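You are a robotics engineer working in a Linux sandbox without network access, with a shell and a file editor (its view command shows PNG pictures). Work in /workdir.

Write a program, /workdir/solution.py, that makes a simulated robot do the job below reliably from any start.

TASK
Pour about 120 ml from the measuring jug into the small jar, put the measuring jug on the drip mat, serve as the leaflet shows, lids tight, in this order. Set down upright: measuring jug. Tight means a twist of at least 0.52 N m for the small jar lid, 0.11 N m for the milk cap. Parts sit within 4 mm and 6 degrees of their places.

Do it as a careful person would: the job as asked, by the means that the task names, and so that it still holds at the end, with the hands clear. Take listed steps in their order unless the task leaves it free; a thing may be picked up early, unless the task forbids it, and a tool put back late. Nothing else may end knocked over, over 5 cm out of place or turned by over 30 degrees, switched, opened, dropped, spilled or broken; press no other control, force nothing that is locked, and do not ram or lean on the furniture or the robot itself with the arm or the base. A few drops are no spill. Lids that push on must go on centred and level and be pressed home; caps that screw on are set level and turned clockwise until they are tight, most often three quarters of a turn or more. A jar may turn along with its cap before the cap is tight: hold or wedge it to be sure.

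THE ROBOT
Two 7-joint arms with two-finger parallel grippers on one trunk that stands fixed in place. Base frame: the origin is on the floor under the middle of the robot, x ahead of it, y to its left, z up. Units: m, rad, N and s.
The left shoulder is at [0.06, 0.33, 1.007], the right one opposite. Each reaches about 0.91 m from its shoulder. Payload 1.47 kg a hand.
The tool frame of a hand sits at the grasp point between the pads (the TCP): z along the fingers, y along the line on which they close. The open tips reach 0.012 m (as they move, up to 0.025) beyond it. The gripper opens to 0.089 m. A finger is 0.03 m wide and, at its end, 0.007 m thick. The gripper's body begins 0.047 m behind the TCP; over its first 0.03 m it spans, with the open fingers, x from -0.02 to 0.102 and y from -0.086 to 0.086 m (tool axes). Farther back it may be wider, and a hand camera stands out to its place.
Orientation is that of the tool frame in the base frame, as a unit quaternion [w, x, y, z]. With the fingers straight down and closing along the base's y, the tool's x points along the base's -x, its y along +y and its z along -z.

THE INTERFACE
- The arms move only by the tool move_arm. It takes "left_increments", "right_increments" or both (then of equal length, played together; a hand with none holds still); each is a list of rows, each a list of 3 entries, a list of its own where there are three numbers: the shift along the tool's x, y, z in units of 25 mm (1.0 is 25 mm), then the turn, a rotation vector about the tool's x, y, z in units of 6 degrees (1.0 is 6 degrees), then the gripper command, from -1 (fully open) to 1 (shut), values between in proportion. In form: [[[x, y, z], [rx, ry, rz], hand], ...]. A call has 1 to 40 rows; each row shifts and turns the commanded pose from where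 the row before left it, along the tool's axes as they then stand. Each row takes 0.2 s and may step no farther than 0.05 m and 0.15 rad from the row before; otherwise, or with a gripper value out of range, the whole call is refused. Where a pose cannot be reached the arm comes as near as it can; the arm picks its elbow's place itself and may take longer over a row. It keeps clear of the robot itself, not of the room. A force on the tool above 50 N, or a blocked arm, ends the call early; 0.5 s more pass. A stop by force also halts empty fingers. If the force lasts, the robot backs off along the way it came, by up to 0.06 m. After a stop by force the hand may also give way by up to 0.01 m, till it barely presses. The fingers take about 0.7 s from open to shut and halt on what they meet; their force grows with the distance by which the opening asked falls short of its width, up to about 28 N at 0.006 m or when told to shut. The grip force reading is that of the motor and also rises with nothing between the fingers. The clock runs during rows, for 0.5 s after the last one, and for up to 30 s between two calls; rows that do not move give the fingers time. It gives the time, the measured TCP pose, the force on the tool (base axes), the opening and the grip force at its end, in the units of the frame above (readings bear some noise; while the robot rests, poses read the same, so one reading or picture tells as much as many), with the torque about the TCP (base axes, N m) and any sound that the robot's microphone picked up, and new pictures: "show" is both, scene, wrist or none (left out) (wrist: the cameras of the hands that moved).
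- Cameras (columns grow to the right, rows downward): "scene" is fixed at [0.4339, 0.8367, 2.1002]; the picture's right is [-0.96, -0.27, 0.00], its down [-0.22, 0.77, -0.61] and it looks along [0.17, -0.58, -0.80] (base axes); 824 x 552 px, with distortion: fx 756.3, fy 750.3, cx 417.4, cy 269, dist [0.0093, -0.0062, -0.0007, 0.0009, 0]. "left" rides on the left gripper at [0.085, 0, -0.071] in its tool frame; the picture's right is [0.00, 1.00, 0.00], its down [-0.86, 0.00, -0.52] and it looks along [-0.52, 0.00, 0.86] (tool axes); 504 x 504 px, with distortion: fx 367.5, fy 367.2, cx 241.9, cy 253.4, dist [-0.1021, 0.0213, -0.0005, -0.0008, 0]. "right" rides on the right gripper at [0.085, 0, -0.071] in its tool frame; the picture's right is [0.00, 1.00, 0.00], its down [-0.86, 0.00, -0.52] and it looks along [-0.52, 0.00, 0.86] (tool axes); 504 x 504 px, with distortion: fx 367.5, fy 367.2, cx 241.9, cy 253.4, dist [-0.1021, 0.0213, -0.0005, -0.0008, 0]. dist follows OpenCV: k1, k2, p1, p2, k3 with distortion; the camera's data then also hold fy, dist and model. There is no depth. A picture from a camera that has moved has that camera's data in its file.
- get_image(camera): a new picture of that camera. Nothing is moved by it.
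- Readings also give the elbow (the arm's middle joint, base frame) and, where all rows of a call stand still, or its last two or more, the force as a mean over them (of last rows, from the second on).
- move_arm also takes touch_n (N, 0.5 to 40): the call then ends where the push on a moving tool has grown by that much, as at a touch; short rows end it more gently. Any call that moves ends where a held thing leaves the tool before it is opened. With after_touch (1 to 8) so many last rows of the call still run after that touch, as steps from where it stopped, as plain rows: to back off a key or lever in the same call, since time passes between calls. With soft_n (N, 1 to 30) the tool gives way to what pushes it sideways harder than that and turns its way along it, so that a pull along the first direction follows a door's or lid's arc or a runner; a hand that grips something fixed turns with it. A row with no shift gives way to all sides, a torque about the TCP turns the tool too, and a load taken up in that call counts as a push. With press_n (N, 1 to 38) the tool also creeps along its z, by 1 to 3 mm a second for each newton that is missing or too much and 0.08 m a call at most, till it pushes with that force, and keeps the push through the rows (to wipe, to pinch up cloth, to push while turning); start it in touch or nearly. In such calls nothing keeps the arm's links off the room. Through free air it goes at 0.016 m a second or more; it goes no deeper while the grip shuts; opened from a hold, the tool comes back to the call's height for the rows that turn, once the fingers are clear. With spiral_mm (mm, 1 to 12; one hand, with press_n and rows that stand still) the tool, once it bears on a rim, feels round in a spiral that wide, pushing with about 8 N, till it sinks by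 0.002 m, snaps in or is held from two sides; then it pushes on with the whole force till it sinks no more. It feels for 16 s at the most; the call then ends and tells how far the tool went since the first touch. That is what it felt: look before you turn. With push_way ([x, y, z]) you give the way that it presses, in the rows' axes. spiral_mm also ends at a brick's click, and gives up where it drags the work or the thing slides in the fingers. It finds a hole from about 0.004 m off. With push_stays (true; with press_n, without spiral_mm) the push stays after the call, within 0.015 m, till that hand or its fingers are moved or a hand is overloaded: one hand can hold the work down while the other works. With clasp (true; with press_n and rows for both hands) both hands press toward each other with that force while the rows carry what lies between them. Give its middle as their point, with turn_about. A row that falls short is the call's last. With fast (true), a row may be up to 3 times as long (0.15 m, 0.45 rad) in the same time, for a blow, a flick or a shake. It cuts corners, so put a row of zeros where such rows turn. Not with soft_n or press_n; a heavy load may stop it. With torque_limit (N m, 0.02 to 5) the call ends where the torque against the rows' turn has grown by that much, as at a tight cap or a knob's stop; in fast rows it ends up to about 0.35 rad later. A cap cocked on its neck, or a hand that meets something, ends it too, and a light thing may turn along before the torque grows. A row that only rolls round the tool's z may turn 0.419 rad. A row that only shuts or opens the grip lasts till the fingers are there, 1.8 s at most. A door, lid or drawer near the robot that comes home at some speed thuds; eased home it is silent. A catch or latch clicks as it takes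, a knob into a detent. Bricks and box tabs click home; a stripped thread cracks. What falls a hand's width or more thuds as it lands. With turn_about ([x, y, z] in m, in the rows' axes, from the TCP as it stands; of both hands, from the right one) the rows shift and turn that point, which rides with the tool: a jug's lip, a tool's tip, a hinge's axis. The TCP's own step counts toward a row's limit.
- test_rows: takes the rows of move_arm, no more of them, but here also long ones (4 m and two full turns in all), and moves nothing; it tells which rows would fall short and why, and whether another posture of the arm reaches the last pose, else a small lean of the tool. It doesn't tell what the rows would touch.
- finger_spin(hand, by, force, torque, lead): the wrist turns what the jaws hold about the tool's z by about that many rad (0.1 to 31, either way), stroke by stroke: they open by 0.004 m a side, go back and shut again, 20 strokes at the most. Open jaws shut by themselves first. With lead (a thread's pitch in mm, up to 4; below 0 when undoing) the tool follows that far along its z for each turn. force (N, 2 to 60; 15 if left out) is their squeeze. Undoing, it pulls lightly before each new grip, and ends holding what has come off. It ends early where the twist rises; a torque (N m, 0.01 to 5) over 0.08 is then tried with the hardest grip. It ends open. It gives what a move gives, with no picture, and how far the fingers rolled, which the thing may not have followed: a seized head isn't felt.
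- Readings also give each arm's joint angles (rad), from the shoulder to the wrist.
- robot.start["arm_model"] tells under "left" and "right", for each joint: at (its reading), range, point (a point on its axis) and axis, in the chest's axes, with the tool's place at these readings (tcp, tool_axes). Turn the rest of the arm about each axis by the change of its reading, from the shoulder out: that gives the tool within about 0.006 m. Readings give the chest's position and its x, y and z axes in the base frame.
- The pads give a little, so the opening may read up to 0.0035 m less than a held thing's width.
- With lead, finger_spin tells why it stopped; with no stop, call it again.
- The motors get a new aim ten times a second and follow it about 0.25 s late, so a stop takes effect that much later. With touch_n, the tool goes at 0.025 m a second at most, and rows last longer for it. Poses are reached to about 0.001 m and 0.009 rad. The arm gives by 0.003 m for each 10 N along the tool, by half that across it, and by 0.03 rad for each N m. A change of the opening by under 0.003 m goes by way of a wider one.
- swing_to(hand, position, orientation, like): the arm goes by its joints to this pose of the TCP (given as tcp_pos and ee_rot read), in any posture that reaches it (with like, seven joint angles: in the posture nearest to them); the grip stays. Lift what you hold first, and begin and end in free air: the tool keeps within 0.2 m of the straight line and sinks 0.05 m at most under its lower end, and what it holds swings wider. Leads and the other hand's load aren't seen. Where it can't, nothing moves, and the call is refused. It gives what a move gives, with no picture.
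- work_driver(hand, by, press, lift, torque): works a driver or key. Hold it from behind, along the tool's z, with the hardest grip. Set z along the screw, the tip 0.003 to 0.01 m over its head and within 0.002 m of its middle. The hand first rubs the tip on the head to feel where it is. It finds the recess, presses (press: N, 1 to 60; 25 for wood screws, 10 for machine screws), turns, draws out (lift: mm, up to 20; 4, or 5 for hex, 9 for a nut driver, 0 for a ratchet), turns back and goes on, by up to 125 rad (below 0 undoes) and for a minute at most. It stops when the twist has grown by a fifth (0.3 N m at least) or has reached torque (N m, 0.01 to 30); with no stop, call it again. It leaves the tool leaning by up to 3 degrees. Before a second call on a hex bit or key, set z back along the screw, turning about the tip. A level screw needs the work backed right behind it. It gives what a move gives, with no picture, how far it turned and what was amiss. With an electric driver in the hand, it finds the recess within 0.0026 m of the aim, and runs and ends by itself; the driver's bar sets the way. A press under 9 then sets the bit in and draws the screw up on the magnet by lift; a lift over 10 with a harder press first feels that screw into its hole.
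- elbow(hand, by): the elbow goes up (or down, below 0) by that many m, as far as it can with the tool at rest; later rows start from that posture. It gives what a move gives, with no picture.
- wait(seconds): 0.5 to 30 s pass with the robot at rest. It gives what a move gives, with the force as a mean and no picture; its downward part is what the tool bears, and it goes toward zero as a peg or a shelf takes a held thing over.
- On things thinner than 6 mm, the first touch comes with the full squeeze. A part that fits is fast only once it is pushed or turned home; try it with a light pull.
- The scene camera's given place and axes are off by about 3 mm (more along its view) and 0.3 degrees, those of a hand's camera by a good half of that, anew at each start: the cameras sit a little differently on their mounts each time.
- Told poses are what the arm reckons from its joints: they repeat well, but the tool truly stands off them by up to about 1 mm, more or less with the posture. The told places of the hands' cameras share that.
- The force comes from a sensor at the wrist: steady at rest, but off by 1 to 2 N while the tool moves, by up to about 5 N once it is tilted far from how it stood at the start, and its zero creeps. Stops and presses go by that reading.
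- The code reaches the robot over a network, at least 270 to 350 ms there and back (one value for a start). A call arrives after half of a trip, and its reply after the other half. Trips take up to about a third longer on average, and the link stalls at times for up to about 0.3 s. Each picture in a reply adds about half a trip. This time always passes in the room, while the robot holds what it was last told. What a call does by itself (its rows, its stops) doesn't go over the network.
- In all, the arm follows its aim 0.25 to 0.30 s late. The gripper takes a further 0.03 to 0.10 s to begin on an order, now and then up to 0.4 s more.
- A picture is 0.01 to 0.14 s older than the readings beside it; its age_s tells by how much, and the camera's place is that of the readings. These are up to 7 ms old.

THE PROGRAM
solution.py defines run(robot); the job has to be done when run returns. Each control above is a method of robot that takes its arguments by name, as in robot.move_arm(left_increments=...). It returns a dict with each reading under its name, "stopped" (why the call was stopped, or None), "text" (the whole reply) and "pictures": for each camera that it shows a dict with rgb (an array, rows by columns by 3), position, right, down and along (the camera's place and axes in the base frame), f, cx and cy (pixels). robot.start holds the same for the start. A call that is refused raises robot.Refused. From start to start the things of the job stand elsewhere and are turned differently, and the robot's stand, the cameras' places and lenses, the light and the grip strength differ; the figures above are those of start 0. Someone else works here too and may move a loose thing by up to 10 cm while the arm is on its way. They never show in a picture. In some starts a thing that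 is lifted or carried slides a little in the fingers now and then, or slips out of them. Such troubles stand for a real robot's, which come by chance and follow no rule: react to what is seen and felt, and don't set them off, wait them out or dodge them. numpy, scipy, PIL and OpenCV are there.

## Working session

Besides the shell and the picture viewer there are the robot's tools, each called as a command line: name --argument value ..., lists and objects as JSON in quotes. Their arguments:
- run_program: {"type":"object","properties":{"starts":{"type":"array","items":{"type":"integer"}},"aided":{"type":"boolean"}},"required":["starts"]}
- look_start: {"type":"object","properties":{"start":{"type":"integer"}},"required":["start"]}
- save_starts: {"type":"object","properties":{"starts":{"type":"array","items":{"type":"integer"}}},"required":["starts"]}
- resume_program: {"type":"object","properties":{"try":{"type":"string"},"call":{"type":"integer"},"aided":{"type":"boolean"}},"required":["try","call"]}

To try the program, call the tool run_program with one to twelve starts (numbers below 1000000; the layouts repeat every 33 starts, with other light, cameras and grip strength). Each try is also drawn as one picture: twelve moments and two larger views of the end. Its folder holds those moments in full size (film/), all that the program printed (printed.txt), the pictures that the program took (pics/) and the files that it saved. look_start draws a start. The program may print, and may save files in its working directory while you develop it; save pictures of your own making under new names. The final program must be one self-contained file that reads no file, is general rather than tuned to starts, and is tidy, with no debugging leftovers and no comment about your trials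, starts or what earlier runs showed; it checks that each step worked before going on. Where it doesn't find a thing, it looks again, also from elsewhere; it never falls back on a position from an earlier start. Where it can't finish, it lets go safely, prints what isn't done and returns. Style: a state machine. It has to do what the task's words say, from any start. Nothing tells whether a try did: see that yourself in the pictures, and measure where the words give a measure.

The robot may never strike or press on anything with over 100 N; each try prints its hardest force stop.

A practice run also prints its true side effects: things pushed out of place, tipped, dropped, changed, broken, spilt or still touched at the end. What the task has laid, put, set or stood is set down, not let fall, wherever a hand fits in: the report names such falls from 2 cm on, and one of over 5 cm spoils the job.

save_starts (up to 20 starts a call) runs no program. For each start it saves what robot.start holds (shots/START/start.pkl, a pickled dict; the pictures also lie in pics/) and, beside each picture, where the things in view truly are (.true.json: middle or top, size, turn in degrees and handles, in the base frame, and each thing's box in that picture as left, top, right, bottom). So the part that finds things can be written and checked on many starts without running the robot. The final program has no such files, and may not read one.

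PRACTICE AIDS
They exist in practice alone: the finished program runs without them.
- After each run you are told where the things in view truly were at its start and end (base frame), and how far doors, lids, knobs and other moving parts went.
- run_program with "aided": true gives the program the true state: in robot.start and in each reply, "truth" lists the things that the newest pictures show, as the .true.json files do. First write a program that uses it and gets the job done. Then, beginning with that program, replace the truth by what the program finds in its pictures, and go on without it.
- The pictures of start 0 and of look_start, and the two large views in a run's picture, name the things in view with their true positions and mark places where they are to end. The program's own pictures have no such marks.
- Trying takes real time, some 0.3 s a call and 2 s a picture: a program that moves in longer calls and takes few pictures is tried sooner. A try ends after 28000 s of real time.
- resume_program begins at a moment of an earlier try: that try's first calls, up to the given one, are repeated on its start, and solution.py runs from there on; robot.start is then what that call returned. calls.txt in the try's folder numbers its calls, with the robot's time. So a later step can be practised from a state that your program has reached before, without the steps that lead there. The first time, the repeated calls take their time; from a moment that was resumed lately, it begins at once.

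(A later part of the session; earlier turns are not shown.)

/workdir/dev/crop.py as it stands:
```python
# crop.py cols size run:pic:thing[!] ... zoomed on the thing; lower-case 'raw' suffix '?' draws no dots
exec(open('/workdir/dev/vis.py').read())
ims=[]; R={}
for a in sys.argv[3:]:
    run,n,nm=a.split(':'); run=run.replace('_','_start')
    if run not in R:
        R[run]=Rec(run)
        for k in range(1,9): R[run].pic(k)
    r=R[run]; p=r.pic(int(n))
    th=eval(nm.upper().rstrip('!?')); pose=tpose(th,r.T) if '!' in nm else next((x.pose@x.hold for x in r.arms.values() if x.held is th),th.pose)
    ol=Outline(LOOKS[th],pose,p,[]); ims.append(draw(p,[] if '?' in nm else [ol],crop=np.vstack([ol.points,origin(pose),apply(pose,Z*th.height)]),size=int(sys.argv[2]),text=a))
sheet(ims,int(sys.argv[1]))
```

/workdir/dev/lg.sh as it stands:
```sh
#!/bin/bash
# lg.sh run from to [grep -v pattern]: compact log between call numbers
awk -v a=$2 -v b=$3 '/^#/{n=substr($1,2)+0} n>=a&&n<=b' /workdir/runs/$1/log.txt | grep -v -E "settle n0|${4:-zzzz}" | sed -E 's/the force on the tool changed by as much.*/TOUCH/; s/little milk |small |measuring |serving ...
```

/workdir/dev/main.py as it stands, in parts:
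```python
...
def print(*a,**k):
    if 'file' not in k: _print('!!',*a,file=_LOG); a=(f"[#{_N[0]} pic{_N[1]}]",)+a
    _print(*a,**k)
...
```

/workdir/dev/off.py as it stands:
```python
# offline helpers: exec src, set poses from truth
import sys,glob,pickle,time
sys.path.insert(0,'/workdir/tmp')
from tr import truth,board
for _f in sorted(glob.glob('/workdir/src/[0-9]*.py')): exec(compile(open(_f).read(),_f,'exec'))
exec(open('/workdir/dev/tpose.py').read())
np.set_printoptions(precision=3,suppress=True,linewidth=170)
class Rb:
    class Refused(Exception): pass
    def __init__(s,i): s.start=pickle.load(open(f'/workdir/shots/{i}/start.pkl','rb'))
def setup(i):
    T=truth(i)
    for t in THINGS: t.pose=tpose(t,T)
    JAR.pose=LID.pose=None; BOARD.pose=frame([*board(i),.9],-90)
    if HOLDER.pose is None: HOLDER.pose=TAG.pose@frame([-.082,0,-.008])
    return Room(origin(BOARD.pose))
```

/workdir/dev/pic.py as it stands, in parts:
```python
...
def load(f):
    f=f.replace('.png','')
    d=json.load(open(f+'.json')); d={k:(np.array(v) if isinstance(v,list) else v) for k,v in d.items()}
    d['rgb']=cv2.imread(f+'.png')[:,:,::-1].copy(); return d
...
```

View /workdir/tmp/m.png

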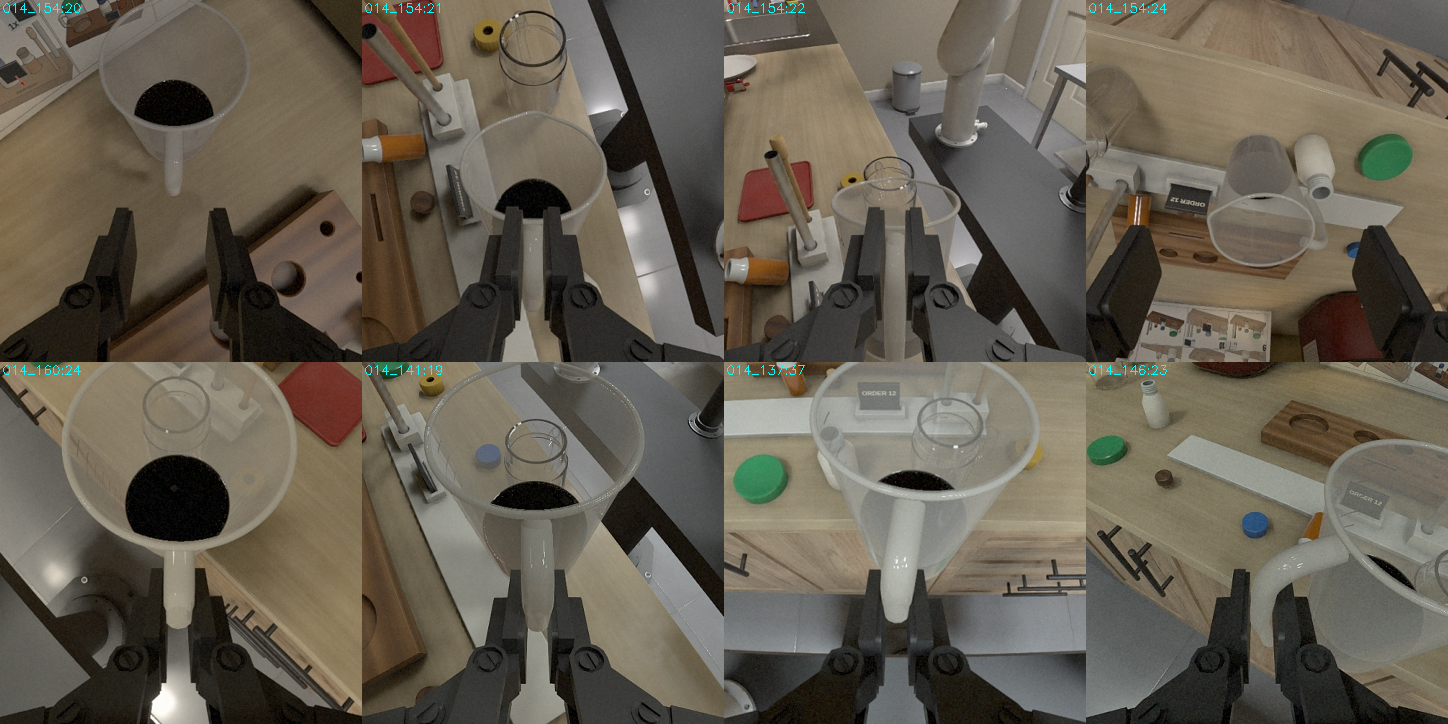

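```bash
cd /workdir; ls runs/014_start154; dev/lg.sh 014_start135 516 546 "leave_the_way" | cut -c1-220; dev/lg.sh 014_start152 202 208 | cut -c1-200;  dev/lg.sh 014_start154 110 121 | cut -c1-150
```

```text
calls.txt
film
film.png
log.txt
pics
printed.txt
rec
solution.py

#516 1026.5 l travel/glide/move n3 [.4486,.0961,.9921] [.3,-.4,-.4] [.08,.02,.01] .0417 .0 y45.0 
#517 1028.1 l pick/close_on/grip n1 [.4487,.0961,.9922] [.1,-.5,-.4] [.08,-.01,.01] .0376 .1 y45.1 | P87l | TRACK cork l0.73 c0.33 n241 moved[-.5 -.1 .] err(-.0,.8,.6) lean0.0/0
#519 1029.7 l pick/close_on/move n1 [.4514,.0987,.9778] [.3,-.3,-.4] [.04,.02,.01] .0376 .0 y45.0 
#520 1032.4 l pick/close_on/reach_in n9 touch_n=7 [.4603,.1072,.9344] [.3,-.3,-.5] [.05,.01,.01] .0376 .0 y45.1 
#521 1033.9 l close_on/squeeze/grip n1 [.4602,.107,.9345] [.3,-.2,-.6] [.04,.02,.0] .0236 28.1 y45.1 
#522 1035.8 l lift/withdraw/move n5 [.4591,.1072,.9791] [.2,-.3,-.5] [.07,.01,.0] .0236 27.9 y45.0 
#523 1038.2 l travel/glide/move n5 [.4594,.1901,1.0125] [.4,-.3,-.5] [.06,.04,.0] .0 22.8 y45.1 the held thing left the tool; the commanded pose is now the 
!! fit_cork: the left hand was stopped: stopped in row 5 (left hand): the held thing left the tool; the commanded pose is now the measured one
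#524 1039.5 l recover/free_hands/grip n1 [.4595,.19,1.0125] [.2,-.3,-.6] [.06,.0,.0] .0201 .1 y45.1 
#525 1041.2 l travel/glide/move n3 [.4285,.2017,1.0437] [.3,-.4,-.7] [.08,.01,.0] .0201 .0 y45.1 
#526 1043.5 l go/go [.3892,.2675,1.1464] [.3,.1,-1.0] [-.02,.03,.0] .0201 .0 y135.1 
#527 1045.0 l locate/look_at/grip n1 [.3894,.2673,1.1464] [.1,.1,-.9] [-.03,.01,-.01] .0887 .1 y135.0 | P88l | FIND cork 1p q0.60 h1 [.506 .146 .921] err(-.5,.8,.5) lean180.0/180 cpu1.3
#529 1049.5 l go/go [.423,.0972,.9578] [.4,-.8,-.2] [.05,-.06,.12] .0887 .1 y30.0 | P89l | FIND cork 2p q0.65 h1 [.507 .146 .921] err(-.2,.9,.5) lean180.0/180 cpu0.5
#532 1055.5 l travel/glide/move n3 [.3985,.1139,.9918] [.4,-.5,.2] [.02,.0,.09] .0887 .0 y29.3 
#534 1062.5 r pick/go [.3843,-.189,1.1408] [.9,.1,-.1] [-.07,.11,.0] .0405 .0 y42.8 
#535 1064.9 r pick/go [.4519,.1454,.9708] [1.3,-.5,-.2] [.05,.07,.09] .0405 .0 y-179.3 
#536 1067.3 r pick/close_on/grip n1 [.4518,.1455,.971] [1.3,-.5,-.1] [.04,.09,.08] .0376 .1 y-179.4 | P90r | TRACK cork l0.53 c0.36 n285 moved[-. .1 -.] err(-.3,1.0,.5) lean180.0/180
#538 1068.9 r pick/close_on/move n1 [.4618,.1461,.9603] [1.1,-.2,.1] [.01,.1,.05] .0376 .0 y-179.9 
#539 1071.8 r pick/close_on/reach_in n10 touch_n=7 [.4956,.1454,.928] [1.4,-.2,.2] [.03,.09,.06] .0376 .0 y-179.9 
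#540 1073.3 r close_on/squeeze/grip n1 [.4953,.1453,.9285] [1.4,-.8,1.3] [.0,.08,.07] .024 27.6 y-179.9 
#541 1075.2 r lift/withdraw/move n5 [.4951,.146,.9731] [1.5,-.5,-.5] [.04,.09,.08] .024 28.0 y180.0 
#542 1078.4 r go/go [.4741,.1819,1.1559] [.8,-.2,.1] [-.04,.09,.03] .024 28.0 y89.7 
#543 1080.9 r travel/glide/move n10 [.4727,.1834,1.0323] [.1,.6,-1.4] [.0,.05,.01] .0 22.4 y90.0 the held thing left the tool; the commanded pose is now the {'heard': 'thud'} heard: thud
!! fit_cork: the right hand was stopped: stopped in row 9 (right hand): the held thing left the tool; the commanded pose is now the measured one
#544 1082.2 r recover/free_hands/grip n1 [.4747,.1823,1.0328] [.8,-.4,-.3] [.02,.09,.04] .0201 .0 y89.9 
#545 1083.9 r travel/glide/move n3 [.4743,.1505,1.0633] [.8,-.2,.0] [-.02,.1,.05] .0201 .1 y89.7 

#202 412.6 l pick/close_on/reach_in n10 touch_n=7 [.355,-.1581,1.008] [-.4,.3,.2] [-.04,-.05,.01] .0708 .2 y43.3 
#203 414.5 l close_on/squeeze/grip n1 [.3548,-.1581,1.0082] [-.1,.4,.4] [-.04,-.02,.0] .0563 28.0 y43.2 
#204 417.0 l lift/withdraw/move n5 [.3545,-.1589,1.0531] [-.2,.0,-.1] [.01,-.03,.01] .0 22.3 y43.2 the held thing left the tool; the commanded pose is now the 
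!! seat_jar: the left hand was stopped: stopped in row 5 (left hand): the held thing left the tool; the commanded pose is now the measured one
#205 418.2 l recover/free_hands/grip n1 [.3546,-.1589,1.053] [-.3,.3,.2] [-.03,-.04,.0] .0199 .1 y43.2 
#206 421.3 l travel/glide/move n10 [.3544,.0094,1.12] [-.4,.2,.3] [-.02,-.07,-.01] .0199 .0 y43.5 
#207 424.0 l leave_the_way/go [.169,.5073,1.2705] [.2,.2,.0] [-.02,.01,.01] .0199 .1 y48.9 
#208 425.5 l leave_the_way/go [.2003,.6202,1.2205] [-.2,-.1,.1] [.02,-.03,.01] .0199 .0 y49.8 

#110 228.5 l close_on/squeeze/grip n1 [.747,.1569,1.0042] [-.1,-.1,.3] [-.08,.01,-.08] .01 28.2 y-34.6 
#111 230.3 l lift/withdraw/move n5 [.7473,.1578,1.0483] [-.1,.6,-1.5] [-.08,.01,-.06] .01 28.4 y-34.5 
#112 232.6 l travel/glide/move n5 [.7467,.1579,1.139] [-.1,.6,-2.0] [-.06,.02,-.05] .01 28.5 y-34.5 
#113 235.7 l go/go [.4208,.2038,1.2683] [.0,.8,-1.9] [-.07,.01,.03] .01 28.1 y-105.5 
#114 238.4 l travel/glide/move n9 [.4194,.205,1.0893] [-.3,.5,-1.5] [-.02,-.02,.04] .01 28.0 y-105.3 | P21l | INHAND jug l0.43 n757 moved[-87. -3.3 -3
!! pour: the jug has swung in the fingers
#117 244.3 l travel/glide/move n3 [.4189,.2047,1.1335] [-.2,.9,-1.6] [-.06,-.02,.04] .01 27.8 y-105.8 
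#118 245.7 l go/go [.4192,.1972,1.1017] [-.2,.8,-1.7] [.06,.01,.08] .01 27.9 y-109.3 | P22l | INHAND jug l0.65 n632 moved[-40.9 1.9 -39.] [-1.8 -26.4 
!! pour: the jug has swung in the fingers
#121 251.0 l go/go [.4231,.2127,1.1073] [.4,.8,-.1] [.0,.02,.01] .0 22.1 y71.0 
!! pour: the jug slipped out of the fingers
```

```bash
cd /workdir; grep -E "(FIND|TRACK|INHAND) milk cap|^!!" -B1 runs/014_start151/log.txt | grep -v "^--" | grep -v "^#" | cut -c1-150 | head -32; python - <<'EOF'
import json,glob
for i in (6,19,5):
    T={}
    for f in glob.glob(f'/workdir/shots/{i}/pics/*.true.json'):
        d=json.load(open(f)); d=d if isinstance(d,list) else d.get('things',d)
        for t in d: T[t['name']]=t
    print(i,[(n,T[n]['centre'],T[n]['yaw'],T[n]['tilt']) for n in ('milk cap','vial cork','garnish holder') if n in T])
EOF
```

```text
   FIND syrup vial 8p q0.73 h1 [0.377 0.353 0.9  ] err(0.6,-0.2,-0.2) lean0.0/0 cpu0.3
   FIND milk cap 8p q0.78 h1 [0.524 0.422 0.907] err(-0.4,0.0,-1.1) lean25.5/27 cpu1.0
PIC 14 left locate/close_up/look_at 
   FIND milk cap 1p q0.77 h1 [0.529 0.422 0.921] err(-0.7,-0.4,0.5) lean155.5/27 cpu0.6
PIC 15 left locate/close_up/look_at 
   FIND milk cap 2p q0.74 h1 [0.529 0.422 0.921] err(-0.7,-0.5,0.2) lean155.2/27 cpu1.2
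REFUSED swing_to it found no way there; nothing moved
!! pour: the left arm found no way to the jar
PIC 67 left rearrange/pick/close_on 
   TRACK milk cap l0.69 c0.86 n341 moved[-0.2  0.2 -0.1] err(-0.9,-0.3,0.1) lean155.2/27
PIC 68 left set_down/hover/look_in_hand 
   INHAND milk cap l0.84 n371 moved[-0.8  0.   0.3] [-1.  -0.3 -0. ] err(-0.3,0.3,0.1) lean89.1/91 was(-0.3,0.7,0.7) lean90.1/91
PIC 69 left rearrange/set_down/release 
   TRACK milk cap l0.25 c0.44 n337 moved[-13.3   0.9  -0. ] err(12.1,1.0,0.0) lean89.6/90
!! fit_cap: the milk cap is in doubt: it has moved
PIC 70 left recover/locate/look_at 
   FIND milk cap 1p q0.75 h1 [0.5   0.543 0.917] err(0.5,-0.4,-0.0) lean90.0/90 cpu0.3
PIC 71 left locate/close_up/look_at 
   FIND milk cap 2p q0.71 h1 [0.499 0.542 0.917] err(-0.2,-0.6,0.0) lean90.0/90 cpu0.5
PIC 72 left rearrange/pick/close_on 
   TRACK milk cap l0.76 c0.77 n279 moved[0.5 0.3 0. ] err(0.1,-0.3,0.0) lean90.0/90
PIC 73 left set_down/hover/look_in_hand 
   INHAND milk cap l0.74 n340 moved[ 1.4  0.1 -1.2] [-0.3 -0.2  0. ] err(-0.2,0.0,1.3) lean89.8/90 was(-0.3,0.1,-0.6) lean90.1/90
PIC 74 left rearrange/set_down/release 
   TRACK milk cap l0.83 c0.76 n282 moved[-0.4 -0.3  0. ] err(-0.2,0.1,0.0) lean89.9/90
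PIC 75 left rearrange/pick/close_on 
   TRACK milk cap l0.87 c0.02 n322 moved[-0.1  0.2  0.1] err(-0.3,0.3,0.1) lean89.9/90
PIC 76 left set_down/hover/look_in_hand 
   INHAND milk cap l0.88 n220 moved[ 1.8  0.  -1.1] [-0. -0. -0.] err(0.4,0.2,1.9) lean0.1/180 was(0.6,-0.2,-0.2) lean0.1/180
PIC 77 left rearrange/set_down/release 
   TRACK milk cap l0.76 c0.48 n317 moved[-0.1 -0.1  0.2] err(0.6,-0.0,0.2) lean0.0/180
PIC 78 left fetch/pick/close_on 
6 [('milk cap', [0.464, 0.342, 0.913], -113.0, 26), ('vial cork', [0.569, 0.071, 0.91], 170.0, 0), ('garnish holder', [0.48, 0.213, 0.915], -99.0, 0)]
19 [('milk cap', [0.527, 0.422, 0.914], 176.0, 27), ('vial cork', [0.426, 0.156, 0.91], 143.0, 180), ('garnish holder', [0.497, 0.245, 0.915], -88.0, 0)]
5 [('milk cap', [0.556, 0.396, 0.907], 56.0, 0), ('vial cork', [0.538, 0.154, 0.91], 11.0, 180), ('garnish holder', [0.473, 0.166, 0.915], -90.0, 0)]
```

```bash
cd /workdir; cat src/38_looks.py src/40_vision.py
```

```text
# ---------------------------------------------------------------------------------------- how things look

# Colours, against that of the counter: log red over green, log blue over green, log brightness.
BARE, WHITE, CREAM, GREY = (0, 0, 0), (-0.13, 0.21, 0.45), (-0.08, 0.15, 0.35), (-0.06, 0.15, -0.37)
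RED, GREEN, BLUE, YELLOW = (0.86, 0.13, -0.7), (-1.19, -0.27, -0.5), (-0.81, 0.81, -0.3), (0.1, -0.6, -0.15)
ORANGE, BROWN, TEAK, BIRCH = (0.5, -0.6, -0.7), (0.16, -0.04, -0.95), (0.23, -0.21, -0.53), (0.12, -0.2, -0.2)
STEEL, BLACK = (-0.05, 0.11, -0.15), (-0.09, 0.2, -0.8)


def pieces(corners, step):
    """Middles and spans of the pieces that a chain of straight lines falls into."""
    corners = np.array(corners, float)
    counts = np.ceil(norm(np.diff(corners, axis=0)) / step).astype(int)
    stops = np.concatenate([np.linspace(a, b, count, endpoint=False)
                            for a, b, count in zip(corners, corners[1:], counts)] + [corners[-1:]])
    return (stops[1:] + stops[:-1]) / 2, np.diff(stops, axis=0)


class Look:
    """The lines and colours that a thing shows; it is described in mm.

    A line is a short piece of a cone's side: middle, span, radius (its sign picks the side) and slope.
    A patch is a piece of surface: middle, normal times area, and colour. The core is where the thing's
    main colour is found however it lies: height, extent along the base's x and y, and colour.
    """

    def __init__(self, step, core=None):
        self.step, self.core = step, core
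        self.middle, self.extent = np.zeros(3), 0.0
        self.lines, self.patches = np.zeros((0, 8)), np.zeros((0, 9))
        self.profile, self.boxes = None, []

    def add_lines(self, middles, spans, radii, slopes):
        radii, slopes = np.broadcast_arrays(radii, slopes, middles[:, 0])[:2]
        for side in (1, -1) if radii.any() else (1,):
            rows = np.column_stack([middles * MM, spans * MM, side * radii * MM, slopes])
            self.lines = np.concatenate([self.lines, rows])
        self.middle = (self.lines[:, :3].min(0) + self.lines[:, :3].max(0)) / 2
        self.extent = (norm(self.lines[:, :3] - self.middle) + self.lines[:, 6]).max()
        return self

    def add_patches(self, middles, normals, colour):
        self.patches = np.concatenate([self.patches, np.hstack(np.broadcast_arrays(middles * MM, normals, colour))])
        return self

    def wire(self, *corners, radius=0.0):
        return self.add_lines(*pieces(corners, self.step), radius, 0.0)

    def ring(self, radius, z, x=0.0, y=0.0):
        count = max(16, int(np.ceil(2 * np.pi * radius / min(self.step, 4))))
        return self.wire(*(x, y, z) + radius / np.cos(np.pi / count) * direction(np.linspace(0, 360, count + 1)))

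    def oblong(self, left, right, near, far, z, corner=1.0):
        for y in near, far:
            self.wire((left + corner, y, z), (right - corner, y, z))
        for x in left, right:
            self.wire((x, near + corner, z), (x, far - corner, z))
        return self

    def box(self, left, right, half, low, high, colour, corner=1.0):
        self.boxes.append(slab(left, right, half, low, high))
        x, y = np.meshgrid((left + right) / 2 + spaced((right - left) / 2 - 8, 20), spaced(half - 8, 20))
        self.add_patches(np.column_stack([x.ravel(), y.ravel(), high + 0 * x.ravel()]), Z, colour)
        return self.oblong(left, right, -half, half, high, corner)

    def wall(self, *profile, colour=None):
        """A turned surface; its profile is a list of radii and heights, anticlockwise round the material."""
        (radii, heights), (outward, upward) = (part.T for part in pieces(profile, self.step))
        steep = upward > 0
        self.add_lines(np.outer(heights[steep], Z), np.outer(upward[steep], Z), radii[steep],
                       outward[steep] / upward[steep])
        radial = direction(np.arange(0, 360, 30))
        for (radius, z), (out, up) in zip(*pieces(profile, 3 * self.step)) if colour else ():
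            self.add_patches(radius * radial + z * Z, radius * (up * radial - out * Z), colour)
        return self

    def solid(self, *profile):
        """Makes a turned body opaque."""
        self.profile = np.array(profile).T * MM
        return self

    def contains(self, points, margin):
        inside = distance_to(self.boxes, points, 0.01) < margin
        if self.profile is not None:
            radii, heights = self.profile
            z = points[..., 2]
            inside |= ((norm(points[..., :2]) < np.interp(z, heights, radii) + margin)
                       & (z > heights[0] - margin) & (z < heights[-1] + margin))
        return inside


def closure(look, radius, low, colour):
    top = low + 14
    return (look.solid((radius, low), (radius, top)).ring(radius, low + 0.8).ring(radius - 0.1, top)
            .wall((radius, low + 1), (radius, top - 1), colour=colour).wall((radius - 2, top), (0, top), colour=colour))


def jar_handle(look):
    return look.wire((34, 0, 73.5), (48, 0, 73.8), (53.5, 0, 70), (55.3, 0, 63), (55.3, 0, 42), (53.5, 0, 36),
                     (48, 0, 32.3), (34, 0, 28.3), radius=4.9)


def jug_handle(look):
    return look.wire((46, 0, 112), (58, 0, 111), (65, 0, 107), (68.5, 0, 100), (68.5, 0, 68), (63.5, 0, 35), radius=4.7)


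def glass_jar(look):
    return jar_handle(look).wall((31.7, 4), (31.7, 77)).ring(31.3, 0.7)


def serving_board():
    look = Look(5, (26, 116, 300, TEAK)).box(-150, 150, 58, 0, 26, TEAK).oblong(14, 66, -43.45, -37.15, 26)
    for part, diameter in (JAR, 66.5), (BOTTLE, 42), (VIAL, 30), (STRAW, 13.5), (STIRRER, 9.5):
        look.ring(diameter / 2, 26, *PLACES[part][1][:2, 3] / MM)
    return look


LOOKS = {
    BOARD: serving_board(),
    HOLDER: Look(6, (8, 64, 440, WHITE)).box(-220, 220, 32, 0, 8, WHITE).box(150, 218, 16, 8, 30, WHITE)
    .box(52, 113, 10, 8, 18, WHITE),
    MAT: Look(5, (4, 110, 110, RED)).box(-55, 55, 55, 0, 6, RED, corner=10),
    JUG: jug_handle(Look(4, (20, 60, 60, GREY))).wall((33, 2), (36, 34), colour=GREY).wall((36, 34), (42.5, 116))
    .ring(32.7, 0.3).ring(44.3, 121),
    CLOSED_JAR: closure(glass_jar(Look(4, (100, 56, 56, GREEN))), 31.3, 91, GREEN),
    JAR: glass_jar(Look(4)).wall((28.2, 88), (28.2, 101)).ring(28.2, 102).ring(25.4, 102).ring(31.7, 78),
    LID: closure(Look(3, (10, 56, 56, GREEN)), 31.3, 0, GREEN).ring(29.5, 0),
    CAP: closure(Look(2.5, (10, 28, 28, BLUE)), 16.25, 0, BLUE).ring(14, 0),
    BOTTLE: Look(2.5, (22, 32, 32, CREAM)).solid((19, 0), (20, 2), (20, 45), (12.4, 58), (12, 74))
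    .wall((20, 2), (20, 45), (13, 57), colour=CREAM).wall((12.35, 60), (12.35, 73), colour=WHITE)
    .ring(19.7, 1.5).ring(12, 74).ring(8.8, 74),
    VIAL: Look(2.5, (16, 22, 22, ORANGE)).solid((14, 0), (14, 46), (11.6, 53), (11.6, 62))
    .wall((14, 1), (14, 44), colour=ORANGE).wall((14, 46), (11.6, 53), (11.6, 62), colour=WHITE)
    .ring(13.8, 1).ring(14, 46).ring(11.4, 62).ring(8.1, 62),
    CORK: Look(2, (13, 18, 18, BROWN)).solid((7.2, 0), (7.5, 8.9), (12, 9), (12, 19.5), (10.5, 21))
    .wall((7.5, 0), (7.5, 9), colour=BIRCH).wall((7.5, 9), (12, 9), (12, 19.5), (0, 19.5), colour=BROWN)
    .ring(7, 0).ring(12, 9.1).ring(11.8, 19.6),
    COLLAR: Look(2.5, (14, 34, 34, YELLOW)).solid((18.4, 0), (18.4, 18))
    .wall((18.4, 0), (18.4, 18), (8, 18), colour=YELLOW).ring(18.4, 0.6).ring(18.2, 18).ring(6, 18),
    STRAW: Look(4, (6, 10, 10, STEEL)).solid((6, 0), (6, 160)).wall((6, 0), (6, 160), colour=STEEL)
    .ring(6, 0).ring(6, 160).ring(4.7, 160),
    STIRRER: Look(3, (5, 8, 8, BIRCH)).solid((3, 0), (4, 2), (4, 126), (7, 132), (7, 146), (5, 150))
    .wall((4, 2), (4, 126), (7, 132), (7, 146), colour=BIRCH).ring(3.9, 1).ring(5, 150),
    TAG: Look(2.5, (5, 40, 40, BLACK)).box(-25, 25, 2.5, 0, 46, BLACK).oblong(-25, 25, -2.5, 2.5, 0)}
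for corner_x, corner_y in itertools.product((-25, 25), (-2.5, 2.5)):
    LOOKS[TAG].wire((corner_x, corner_y, 1), (corner_x, corner_y, 45))
    LOOKS[TAG].add_patches(np.array([(corner_x / 2, corner_y, z) for z in (8, 20)]), corner_y * Y, BLACK)
# A handle is looked for only where it stands out from its vessel.
HANDLES = {JUG: (jug_handle(Look(4)), Look(4).solid((36, 0), (46, 122)).wall((36, 0), (46, 122)))}
HANDLES[JAR] = HANDLES[CLOSED_JAR] = (jar_handle(Look(1.5)), Look(4).solid((35, -2), (35, 107)))
# What each thing hides of others.
SCREENS = {**LOOKS, JUG: HANDLES[JUG][1]}
# The outline of the wide open fingers, in the tool frame.
FINGERS = Look(2)
for mirror, ends in itertools.product((1, -1), [
        ((9.7, 45, 11.8), (-12.3, 45, 11.8)), ((-15.5, 45, 7.3), (-15.5, 45, -17.7)),
        ((13.7, 47.5, 12.6), (13.7, 52, 12.6)), ((13.7, 53.35, 9.3), (13.7, 53.35, 2.3))]):
    FINGERS.wire(*np.array(ends) * (1, mirror, 1))


# ------------------------------------------------------------------------------------------------- vision

STRAY = 0.13
CERTAIN, SURE, LIKELY = 0.62, 0.52, 0.35
HANDLE_SEEN = 22
JAR_FLOOR, JAR_ML_PER_M = 0.0062, 2700
FILLINGS = np.arange(0, 190, 0.5)
RAY = np.cumsum(np.minimum(1.5 * 1.25 ** np.arange(40), 5)) * MM
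# Two convex pieces of a finger, by their corners: half its breadth, out from the pad, back from the tip (mm).
FINGER_PIECES = [[(15.5, 0, 0), (15.5, 8, 0), (15.5, 0, 40), (15.5, 14, 40), (8, 15, 9)],
                 [(18, 3, 38), (12, 21, 32), (14, 40, 62), (18, 3, 50)]]


def sample(image, pixels):
    """An image's values at pixel positions; zero outside of it."""
    flat = pixels.reshape(-1, 2).astype(np.float32)
    sheet = np.zeros((len(flat) // 256 + 1, 256, 2), np.float32)
    sheet.reshape(-1, 2)[:len(flat)] = flat
    values = cv2.remap(image, sheet, None, cv2.INTER_LINEAR)
    return values.reshape((-1,) + image.shape[2:])[:len(flat)].reshape(pixels.shape[:-1] + image.shape[2:])


def blurred(image, sigma):
    return cv2.GaussianBlur(image, (0, 0), sigma)


def likeness(seen, colours):
    """How well colours that are seen agree with the given ones, which glare may have paled."""
    colours = np.asarray(colours)
    miss = seen - colours
    paling = (np.array(WHITE) - colours) * (0.5, 0.5, 0)
    share = np.clip((miss * paling).sum(-1) / ((paling ** 2).sum(-1) + 1e-6), -0.3, 1)
    miss = miss - share[..., None] * paling
    tolerance = 0.06 + 0.15 * norm(colours[..., :2])
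    return np.exp(-0.5 * ((norm(miss[..., :2]) / tolerance) ** 2 + (miss[..., 2] / 0.5) ** 2))


def distinctness(seen, colour, background):
    """How much more like a colour than like their background the colours that are seen are."""
    lead = likeness(seen, colour) - np.maximum(likeness(seen, background), likeness(seen, BARE))
    return np.clip(lead / (1.01 - likeness(np.array(colour), background)), 0, 1)


class Picture:
    """A camera's picture, with its edges, its colours, and the parts of it that the robot itself covers."""

    def __init__(self, data, camera, arm):
        self.axes, self.eye = camera[:3, :3].T, origin(camera)
        self.arm, self.tool = arm, arm and arm.pose
        self.focal = np.array([data["f"], data.get("fy", data["f"])])
        self.centre = np.array([data["cx"], data["cy"]]) - 0.5
        self.distortion = data.get("dist", np.zeros(5))
        self.rgb = np.asarray(data["rgb"], np.float32)
        self.tones = np.log(blurred(self.rgb, 1.2) + 6) @ np.array([[1, 0, 1 / 3], [-1, -1, 1 / 3], [0, 1, 1 / 3]], "f")
        self.counter_tone = None
        smooth = blurred(self.rgb, 0.7)
        self.slopes = [cv2.Sobel(smooth, -1, dx, 1 - dx, scale=1 / 8) for dx in (1, 0)]
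        gx, gy = self.slopes
        xx, xy, yy = (blurred((a * b).sum(2), 0.8) for a, b in ((gx, gx), (gx, gy), (gy, gy)))
        self.faint = (3 * np.percentile(xx + yy, 30) + (blurred(self.rgb.mean(2), 3) / 50) ** 2).astype("f")
        self.edges = blurred(np.dstack([xx - yy, 2 * xy]) / (xx + yy + self.faint)[..., None], 1.2)
        self.free_depth = np.full(self.rgb.shape[:2], 9, np.float32)

    def project(self, points):
        local = (points - self.eye) @ self.axes.T
        depth = np.maximum(local[..., 2], 1e-3)
        x, y = np.clip(local[..., 0] / depth, -3, 3), np.clip(local[..., 1] / depth, -3, 3)
        k1, k2, p1, p2, k3 = self.distortion
        r = np.minimum(x * x + y * y, 1.5)
        gain = 1 + r * (k1 + r * (k2 + r * k3)) + 2 * (p1 * y + p2 * x)
        return np.stack([x * gain + p2 * r, y * gain + p1 * r], -1) * self.focal + self.centre

    def depth(self, points):
        return (points - self.eye) @ self.axes[2]

    def shows(self, points):
        depth = self.depth(points)
        return (depth > 0.03) & (depth < sample(self.free_depth, np.round(self.project(points))))

    def cover_balls(self, centres, radii):
        depths, pixels = self.depth(centres), self.project(centres)
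        for i in np.argsort(-depths):
            if depths[i] > radii[i]:
                cv2.circle(self.free_depth, pixels[i].astype(int).tolist(), int(self.focal[0] * radii[i] / depths[i]) + 2,
                           float(depths[i] - radii[i]), -1)

    def cover_fingers(self, tool, width):
        for side, piece in itertools.product((-1, 1), FINGER_PIECES):
            corners = [(sign * half * MM, side * (width / 2 + out * MM), tip_reach(width) - back * MM)
                       for half, out, back in piece for sign in (-1, 1)]
            if piece is FINGER_PIECES[1]:
                corners += [(x, side * y, -0.06) for x in (-0.02, 0.02) for y in (0.012, 0.07)]
            hull = cv2.convexHull(self.project(apply(tool, corners)).astype(np.int32))
            cv2.fillConvexPoly(self.free_depth, hull, 0)
            cv2.polylines(self.free_depth, [hull], True, 0, 5)

    def colours(self, points):
        return np.maximum(sample(self.tones, self.project(points)) - self.counter_tone, (-9, -0.6, -9))


class Outline:
    """The lines and patches of a thing that a picture would show if the thing had a given pose."""

    def __init__(self, look, pose, picture, others):
        self.picture = picture
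        eye = apply(inverse(pose), picture.eye)
        middles, spans, radii, slopes = np.split(look.lines, [3, 6, 7], 1)
        axes = unit(spans)
        along = ((eye - middles) * axes).sum(1, keepdims=True)
        toward = eye - middles - along * axes
        cosine = (abs(radii) + slopes * along) / np.maximum(norm(toward), 1e-9)[:, None]
        sine = np.sign(radii) * np.sqrt(np.maximum(1 - cosine ** 2, 0))
        outward = cosine * unit(toward) + sine * np.cross(axes, unit(toward))
        spots, normals, colours = np.split(look.patches, 3, 1)
        areas = (normals * unit(eye - spots)).sum(1) - 0.25 * norm(normals)
        points = np.concatenate([middles + abs(radii) * outward, spots])
        seen = np.concatenate([abs(cosine[:, 0]) < 1, areas > 0]) & picture.shows(apply(pose, points))
        rays = points[seen, None] + unit(eye - points[seen])[:, None] * RAY[:, None]
        hidden = look.contains(rays, -0.0003)
        for other, place in others:
            a, b = apply(pose, look.middle) - picture.eye, apply(place, other.middle) - picture.eye
            if len(rays) and norm(unit(a) - unit(b)) < look.extent / norm(a) + other.extent / norm(b):
                hidden |= other.contains(apply(inverse(place) @ pose, rays), 0.0)
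        seen[seen] = ~hidden.any(1)
        points, lines, patches = apply(pose, points), seen[:len(middles)], seen[len(middles):]
        self.points, self.spots = points[:len(middles)][lines], points[len(middles):][patches]
        self.cores = apply(pose, middles[lines])
        self.colours, self.areas = colours[patches], areas[patches] / (areas[patches].sum() + 1e-9)
        spans = (spans + slopes * outward * norm(spans)[:, None])[lines] @ pose[:3, :3].T
        strokes = picture.project(self.points + spans / 2) - picture.project(self.points - spans / 2)
        self.lengths, self.normals = norm(strokes), unit(strokes[:, ::-1] * (1, -1))

    def on_edges(self, shifts):
        """The share of the lines that run near edges, for each shift of the thing."""
        nx, ny = self.normals.T
        wanted = np.column_stack([nx * nx - ny * ny, 2 * nx * ny]) * self.lengths[:, None] / (self.lengths.sum() + 1e-9)
        return (sample(self.picture.edges, self.picture.project(self.points + shifts[:, None])) * wanted).sum((1, 2))

    def in_colour(self, shifts=np.zeros(3)):
        """The share of the patches that have their colour, for each shift of the thing."""
        if not len(self.spots):
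            return 0.5
        return likeness(self.picture.colours(self.spots + shifts[..., None, :]), self.colours) @ self.areas

    def sharpness(self):
        """For each line, how clearly it lies on an edge."""
        misses, clarity = self.misses(2.5)
        return clarity * np.exp(-(misses / 1.5) ** 2)

    def glassiness(self):
        """For each line, how much it looks like the rim of glass: a faint edge, dark on the line or pale inside it."""
        across = self.picture.project(self.points)[:, None] + np.arange(-3, 4)[:, None] * self.normals[:, None]
        light = np.log(sample(self.picture.rgb, across).mean(2) + 6)
        dark = light @ (0.22, 0.28, -0.25, -0.5, -0.25, 0.28, 0.22) / (0.06 + abs(light @ (1, 1, 0, 0, 0, -1, -1)))
        inward = 0.55 * (self.cores - self.points)
        red, blue, bright = (self.picture.colours(self.points + inward) - self.picture.colours(self.points - inward)).T
        faint = np.exp(-(bright / 0.3) ** 2 - ((blue - red) / 0.5) ** 2)
        return 2 * self.sharpness() * faint * np.clip(np.maximum(dark, (blue - red) / 0.11), -1, 1)

    def closeness(self):
        """The share of the lines that lie right on edges, once a small error of the camera's aim is allowed for."""
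        misses, clarity = self.misses(2.5)
        weighted = self.normals.T * clarity * self.lengths
        aim = np.linalg.solve(weighted @ self.normals + 0.1 * self.lengths.sum() * np.eye(2), weighted @ misses)
        return np.average(clarity * np.exp(-((misses - self.normals @ aim) / 1.5) ** 2), weights=self.lengths)

    def misses(self, reach):
        """For each line, how many pixels off the best edge within reach is, and how clear that edge is."""
        picture, steps = self.picture, np.arange(-reach - 1, reach + 1.1, 0.5)
        pixels = picture.project(self.points)
        across = pixels[:, None] + steps[:, None] * self.normals[:, None]
        along = (self.normals[:, ::-1] * (1, -1) * np.clip(self.lengths / 3, 0.7, 2)[:, None])[:, None]
        gx, gy = (sum(sample(slope, across + k * along) for k in (-1, 0, 1)) / 3 for slope in picture.slopes)
        nx, ny = self.normals.T[:, :, None, None]
        strength, skew = norm(gx * nx + gy * ny), norm(gx * ny - gy * nx)
        before, here, after = strength[:, :-2], strength[:, 1:-1], strength[:, 2:]
        peaks = here * ((here >= before) & (here > after) & (here > 1.5 * skew[:, 1:-1]))
        best = np.arange(len(pixels)), np.argmax(np.sqrt(peaks) * np.exp(-(steps[1:-1] / reach) ** 2), 1)
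        fraction = (after - before)[best] / np.maximum(2 * (2 * here - before - after)[best], 1e-6)
        clarity = peaks[best] ** 2 / (peaks[best] ** 2 + sample(picture.faint, pixels) + 1e-6)
        return steps[1:-1][best[1]] + 0.5 * np.clip(fraction, -0.5, 0.5), clarity

    def rates(self, pivot):
        """How many pixels each line moves across itself as the thing shifts, and as it turns about a point."""
        pixels = self.picture.project(self.points)
        shifts = np.stack([((self.picture.project(self.points + 1e-5 * axis) - pixels) * self.normals).sum(1) / 1e-5
                           for axis in (X, Y, Z)], 1)
        return np.hstack([shifts, np.cross(self.points - pivot, shifts)])


class Freedom:
    """How far a pose may be off: shifts (mm) along, and turns (degrees) about, the axes of a frame."""

    def __init__(self, shifts, turns, axes=np.eye(3), pivot=None):
        both = np.kron(np.eye(2), axes)
        self.stiffness = both @ np.diag(np.concatenate([np.array(shifts) * MM, np.radians(turns)]) ** -2) @ both.T
        self.pivot = pivot


RESTING = Freedom((30, 30, 0.3), (0.15, 0.15, 20))
LEANING = Freedom((30, 30, 6), (15, 15, 20))


class Match:
    """How well pictures bear out a pose of a thing."""

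    def __init__(self, pose, outlines):
        self.pose = pose
        lengths = np.array([outline.lengths.sum() for outline in outlines])
        lines, colours = np.array([(outline.closeness(), outline.in_colour()) for outline in outlines]).reshape(-1, 2).T
        self.length = lengths.sum()
        self.lines, self.colours = lines @ lengths / (self.length + 20), colours @ lengths / (self.length + 20)
        self.quality = 0.7 * self.lines + 0.3 * self.colours
        self.evidence = (self.quality - 0.3) * np.sqrt(self.length) * (1.1 if lean_of(pose) < 35 else 1)
        self.handle_seen = True


class Finder:
    """Fits the pose of one look to a set of pictures; others lists the looks and poses of what may hide it."""

    def __init__(self, look, pictures, others=()):
        self.look, self.pictures, self.others = look, pictures, others

    def outlines(self, pose):
        outlines = [Outline(self.look, pose, picture, self.others) for picture in self.pictures]
        return [outline for outline in outlines if outline.lengths.sum() > 1]

    def match(self, pose):
        return Match(pose, self.outlines(pose))

    def scan(self, poses, shifts):
        """The poses, each moved by the shift that suits it best; the likeliest first."""
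        found = []
        for pose in poses:
            total, length = np.zeros(len(shifts)), 20
            for outline in self.outlines(pose):
                merit = 0.75 * outline.on_edges(shifts) + 0.25 * outline.in_colour(shifts) - 0.2
                total += merit * outline.lengths.sum()
                length += outline.lengths.sum()
            found.append((total.max() / np.sqrt(length), shifted(pose, shifts[np.argmax(total)])))
        return [pose for _, pose in sorted(found, key=lambda entry: -entry[0])]

    def refine(self, pose, freedom=RESTING, expected=None, reaches=(5, 4, 3, 2.5, 2)):
        """Draws the outline onto the pictures' edges, by least squares."""
        expected = pose if expected is None else expected
        anchor = self.look.middle if freedom.pivot is None else apply(inverse(expected), freedom.pivot)
        for reach in reaches:
            outlines, pivot = self.outlines(pose), apply(pose, anchor)
            if not outlines:
                break
            misses, clarity = np.hstack([outline.misses(reach) for outline in outlines])
            rates = np.concatenate([outline.rates(pivot) for outline in outlines])
            trust = clarity * np.concatenate([outline.lengths for outline in outlines]) / 8
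            drift = np.concatenate([pivot - apply(expected, anchor), expected[:3, :3] @ turn_between(expected, pose)])
            step = np.zeros(6)
            for scale in reach, reach / 2, reach / 3:
                weighted = rates.T * trust / (1 + ((misses - rates @ step) / scale) ** 2)
                step = np.linalg.solve(weighted @ rates + freedom.stiffness,
                                       weighted @ misses - freedom.stiffness @ drift)
            pose = shifted(turned(pose, step[3:], np.degrees(norm(step[3:])), pivot), step[:3])
        return self.match(pose)


def patch_of(reach, step, across=X, along=Y):
    """Shifts that fill a disc."""
    return np.array([a * across + b * along for a, b in itertools.product(spaced(reach, step), repeat=2)
                     if np.hypot(a, b) < reach + step / 2])
```

```bash
cd /workdir; python dev/crop.py 6 240 '014_151:14:cap!?' '014_151:15:cap!?' '014_151:67:cap!?' '014_151:70:cap!?' '014_151:71:cap!?' '014_151:72:cap!?' '014_151:75:cap!?' '014_151:76:cap!?' '014_151:77:cap!?' '014_151:78:cap!?' '014_151:79:cap!?' '014_151:80:cap!?' > /dev/null; cat dev/vis.py
```

```text
# offline vision helpers
exec(open('/workdir/dev/off.py').read())
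import json,os,re
CAM=None
def tool_of(d):
    A=np.array([d['right'],d['down'],d['along']],float); c,s=np.cos(np.radians(31.12)),np.sin(np.radians(31.12))
    M=np.array([[0,1,0],[-c,0,-s],[-s,0,c]]); p=np.eye(4); p[:3,:3]=A.T@M; p[:3,3]=np.array(d['position'])-p[:3,:3]@[.085,0,-.0706]; return p
def rawpic(f):
    f=f.replace('.png',''); d=json.load(open(f+'.json')); d['rgb']=cv2.imread(f+'.png')[:,:,::-1].copy(); return d
def draw(pic,items,s=2,g=.7,crop=None,mask=False,size=None,text=''):
    im=(255*(pic.rgb[:,:,::-1]/255.)**g).astype(np.uint8)
    if mask: im[pic.free_depth<8]=im[pic.free_depth<8]//2+np.array([60,0,0],np.uint8)
    o=np.zeros(2)
    if crop is not None:
        P=np.concatenate([pic.project(ol.points) for ol in items]) if crop is True else pic.project(crop)
        if not len(P): P=np.array([[0,0],[500,500]])
        c=(P.min(0)+P.max(0))/2; h=(P.max(0)-P.min(0)).max()/2*1.15+10; o=c-h; s=size/(2*h)
        im=cv2.warpAffine(im,np.array([[s,0,-s*o[0]],[0,s,-s*o[1]]]),(size,size),flags=cv2.INTER_CUBIC)
    else: im=cv2.warpAffine(im,np.array([[s,0,0],[0,s,0.]]),(int(im.shape[1]*s),int(im.shape[0]*s)),flags=cv2.INTER_CUBIC)
    for ol in items:
        for p in pic.project(ol.points): cv2.circle(im,tuple(np.round((p-o)*s*16).astype(int).tolist()),11,(0,255,255),-1,cv2.LINE_AA,4)
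    cv2.putText(im,text,(2,12),0,.42,(255,255,0),1)
    return im
def sheet(ims,cols,f='/workdir/tmp/m.png'):
    H=max(i.shape[0] for i in ims);W=max(i.shape[1] for i in ims); ims=[np.pad(i,((0,H-i.shape[0]),(0,W-i.shape[1]),(0,0))) for i in ims]
    while len(ims)%cols: ims.append(ims[0]*0)
    cv2.imwrite(f,np.vstack([np.hstack(ims[i:i+cols]) for i in range(0,len(ims),cols)]))
def runpics(run):
    """[(file, hand, tcp, width, truth dict, context)] for the logged shots of an experiment run"""
    out=[]; last={}; files=sorted(f for f in glob.glob(f'/workdir/runs/{run}/pics/*.png') if '/000_' not in f); L=open(f'/workdir/runs/{run}/log.txt').read().split('\n')
    n=sum(l.startswith('PIC') for l in L); files=files[len(files)-n:]
    for l in L:
        m=re.match(r'[\d.]+ ([lr]) (\S+) .*?(\[.*?\]) \[.*?\] \[.*?\] ([\d.]+)',l)
        if m: last[m[1]]=(np.array(eval(m[3])),float(m[4]),m[2])
        if l.startswith('PIC'):
            _,k,h=l.split(); k=int(k); out.append((files[k-1],h,*last[h[0]],{t['name']:t for t in json.load(open(f'/workdir/runs/{run}/truth{k:03d}.json'))}))
    return out
class FakeArm:
    def __init__(s,name): s.name=name; s.held=None
    def outline(s): return np.array([[0,0,-5.]]),np.array([.01])
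def replay(run):
    """pictures of an old experiment run, developed; yields (file,arm,picture,ctx,truth)"""
    i=int(run.split('start')[1]); setup(i%33); r=Rb(i%33); A={h:FakeArm(h) for h in('left','right')}
    for h,a in A.items():
        d=rawpic(f'/workdir/runs/008_start{i}/pics/000_{h}'); r.start['pictures'][h]=d; a.pose=tool_of(d); a.width=.0888
    e=Eyes(r,list(A.values())); e.room=Room(origin(BOARD.pose)); TT={}
    for h,a in A.items(): e.develop(r.start['pictures'][h],a)
    for f,h,tcp,w,ctx,T in runpics(run):
        a=A[h]; d=rawpic(f); a.pose=tool_of(d); a.width=w; TT.update(T)
        for t in THINGS:
            if t is not BOARD and tpose(t,TT) is not None: t.pose=tpose(t,TT)
        if JAR.pose is not None and LID.pose is not None and norm(origin(LID.pose)-origin(JAR.pose)-.091*Z)<.0025: JAR.pose=LID.pose=None
        else: CLOSED_JAR.pose=None
        yield f,e,a,e.develop(d,a),ctx,T
BYNAME={t.name:t for t in THINGS}
class Rec:
    """exact replay of a run recorded by dev/log.py"""
    def __init__(s,run):
        s.dir=d=f'/workdir/runs/{run}'; s.start=pickle.load(open(d+'/rec/start.pkl','rb')); s.rd=dict(s.start); s.no=int(run.split('start')[1].split('_')[0])
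        s.arms={h:Arm(s,h,s.rd) for h in('left','right')}; s.eyes=Eyes(s,list(s.arms.values()))
        s.recs=[pickle.load(open(f,'rb')) for f in sorted(glob.glob(d+'/rec/[0-9]*.pkl'))]
        s.files=sorted((f for f in glob.glob(d+'/pics/*.png') if '/000_' not in f),key=lambda f:int(f.split('/')[-1].split('_')[0]))[-len(s.recs):]
        for t in THINGS: t.pose=None
        s.first=[s.eyes.develop(s.start['pictures'][c],s.arms.get(c)) for c in('scene','left','right') if c in s.start['pictures']]
        s.eyes.room=Room(board(s.no%33)); s.T={t['name']:t for t in s.start.get('truth',[])}
    def pic(s,n,beliefs=True):
        r=s.recs[n-1]; s.rd.update(r['readings']); s.T.update(r['truth']); s.r=r; s.arm=s.arms.get(r['cam'])
        if beliefs:
            for t in THINGS: t.pose=r['poses'].get(t.name)
        for h,a in s.arms.items(): a.held,a.hold=(BYNAME[r['held'][h][0]],r['held'][h][1]) if r['held'][h] else (None,None)
        for a in s.arms.values(): a.grasp=a.held and GRASPS.get(a.held,JUG_BY_HANDLE)[0]
        return s.eyes.develop(dict(r['data'],rgb=cv2.imread(s.files[n-1])[:,:,::-1]),s.arm)
def runs(pat): return [d.split('/')[-1] for d in sorted(glob.glob('/workdir/runs/'+pat))]
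```

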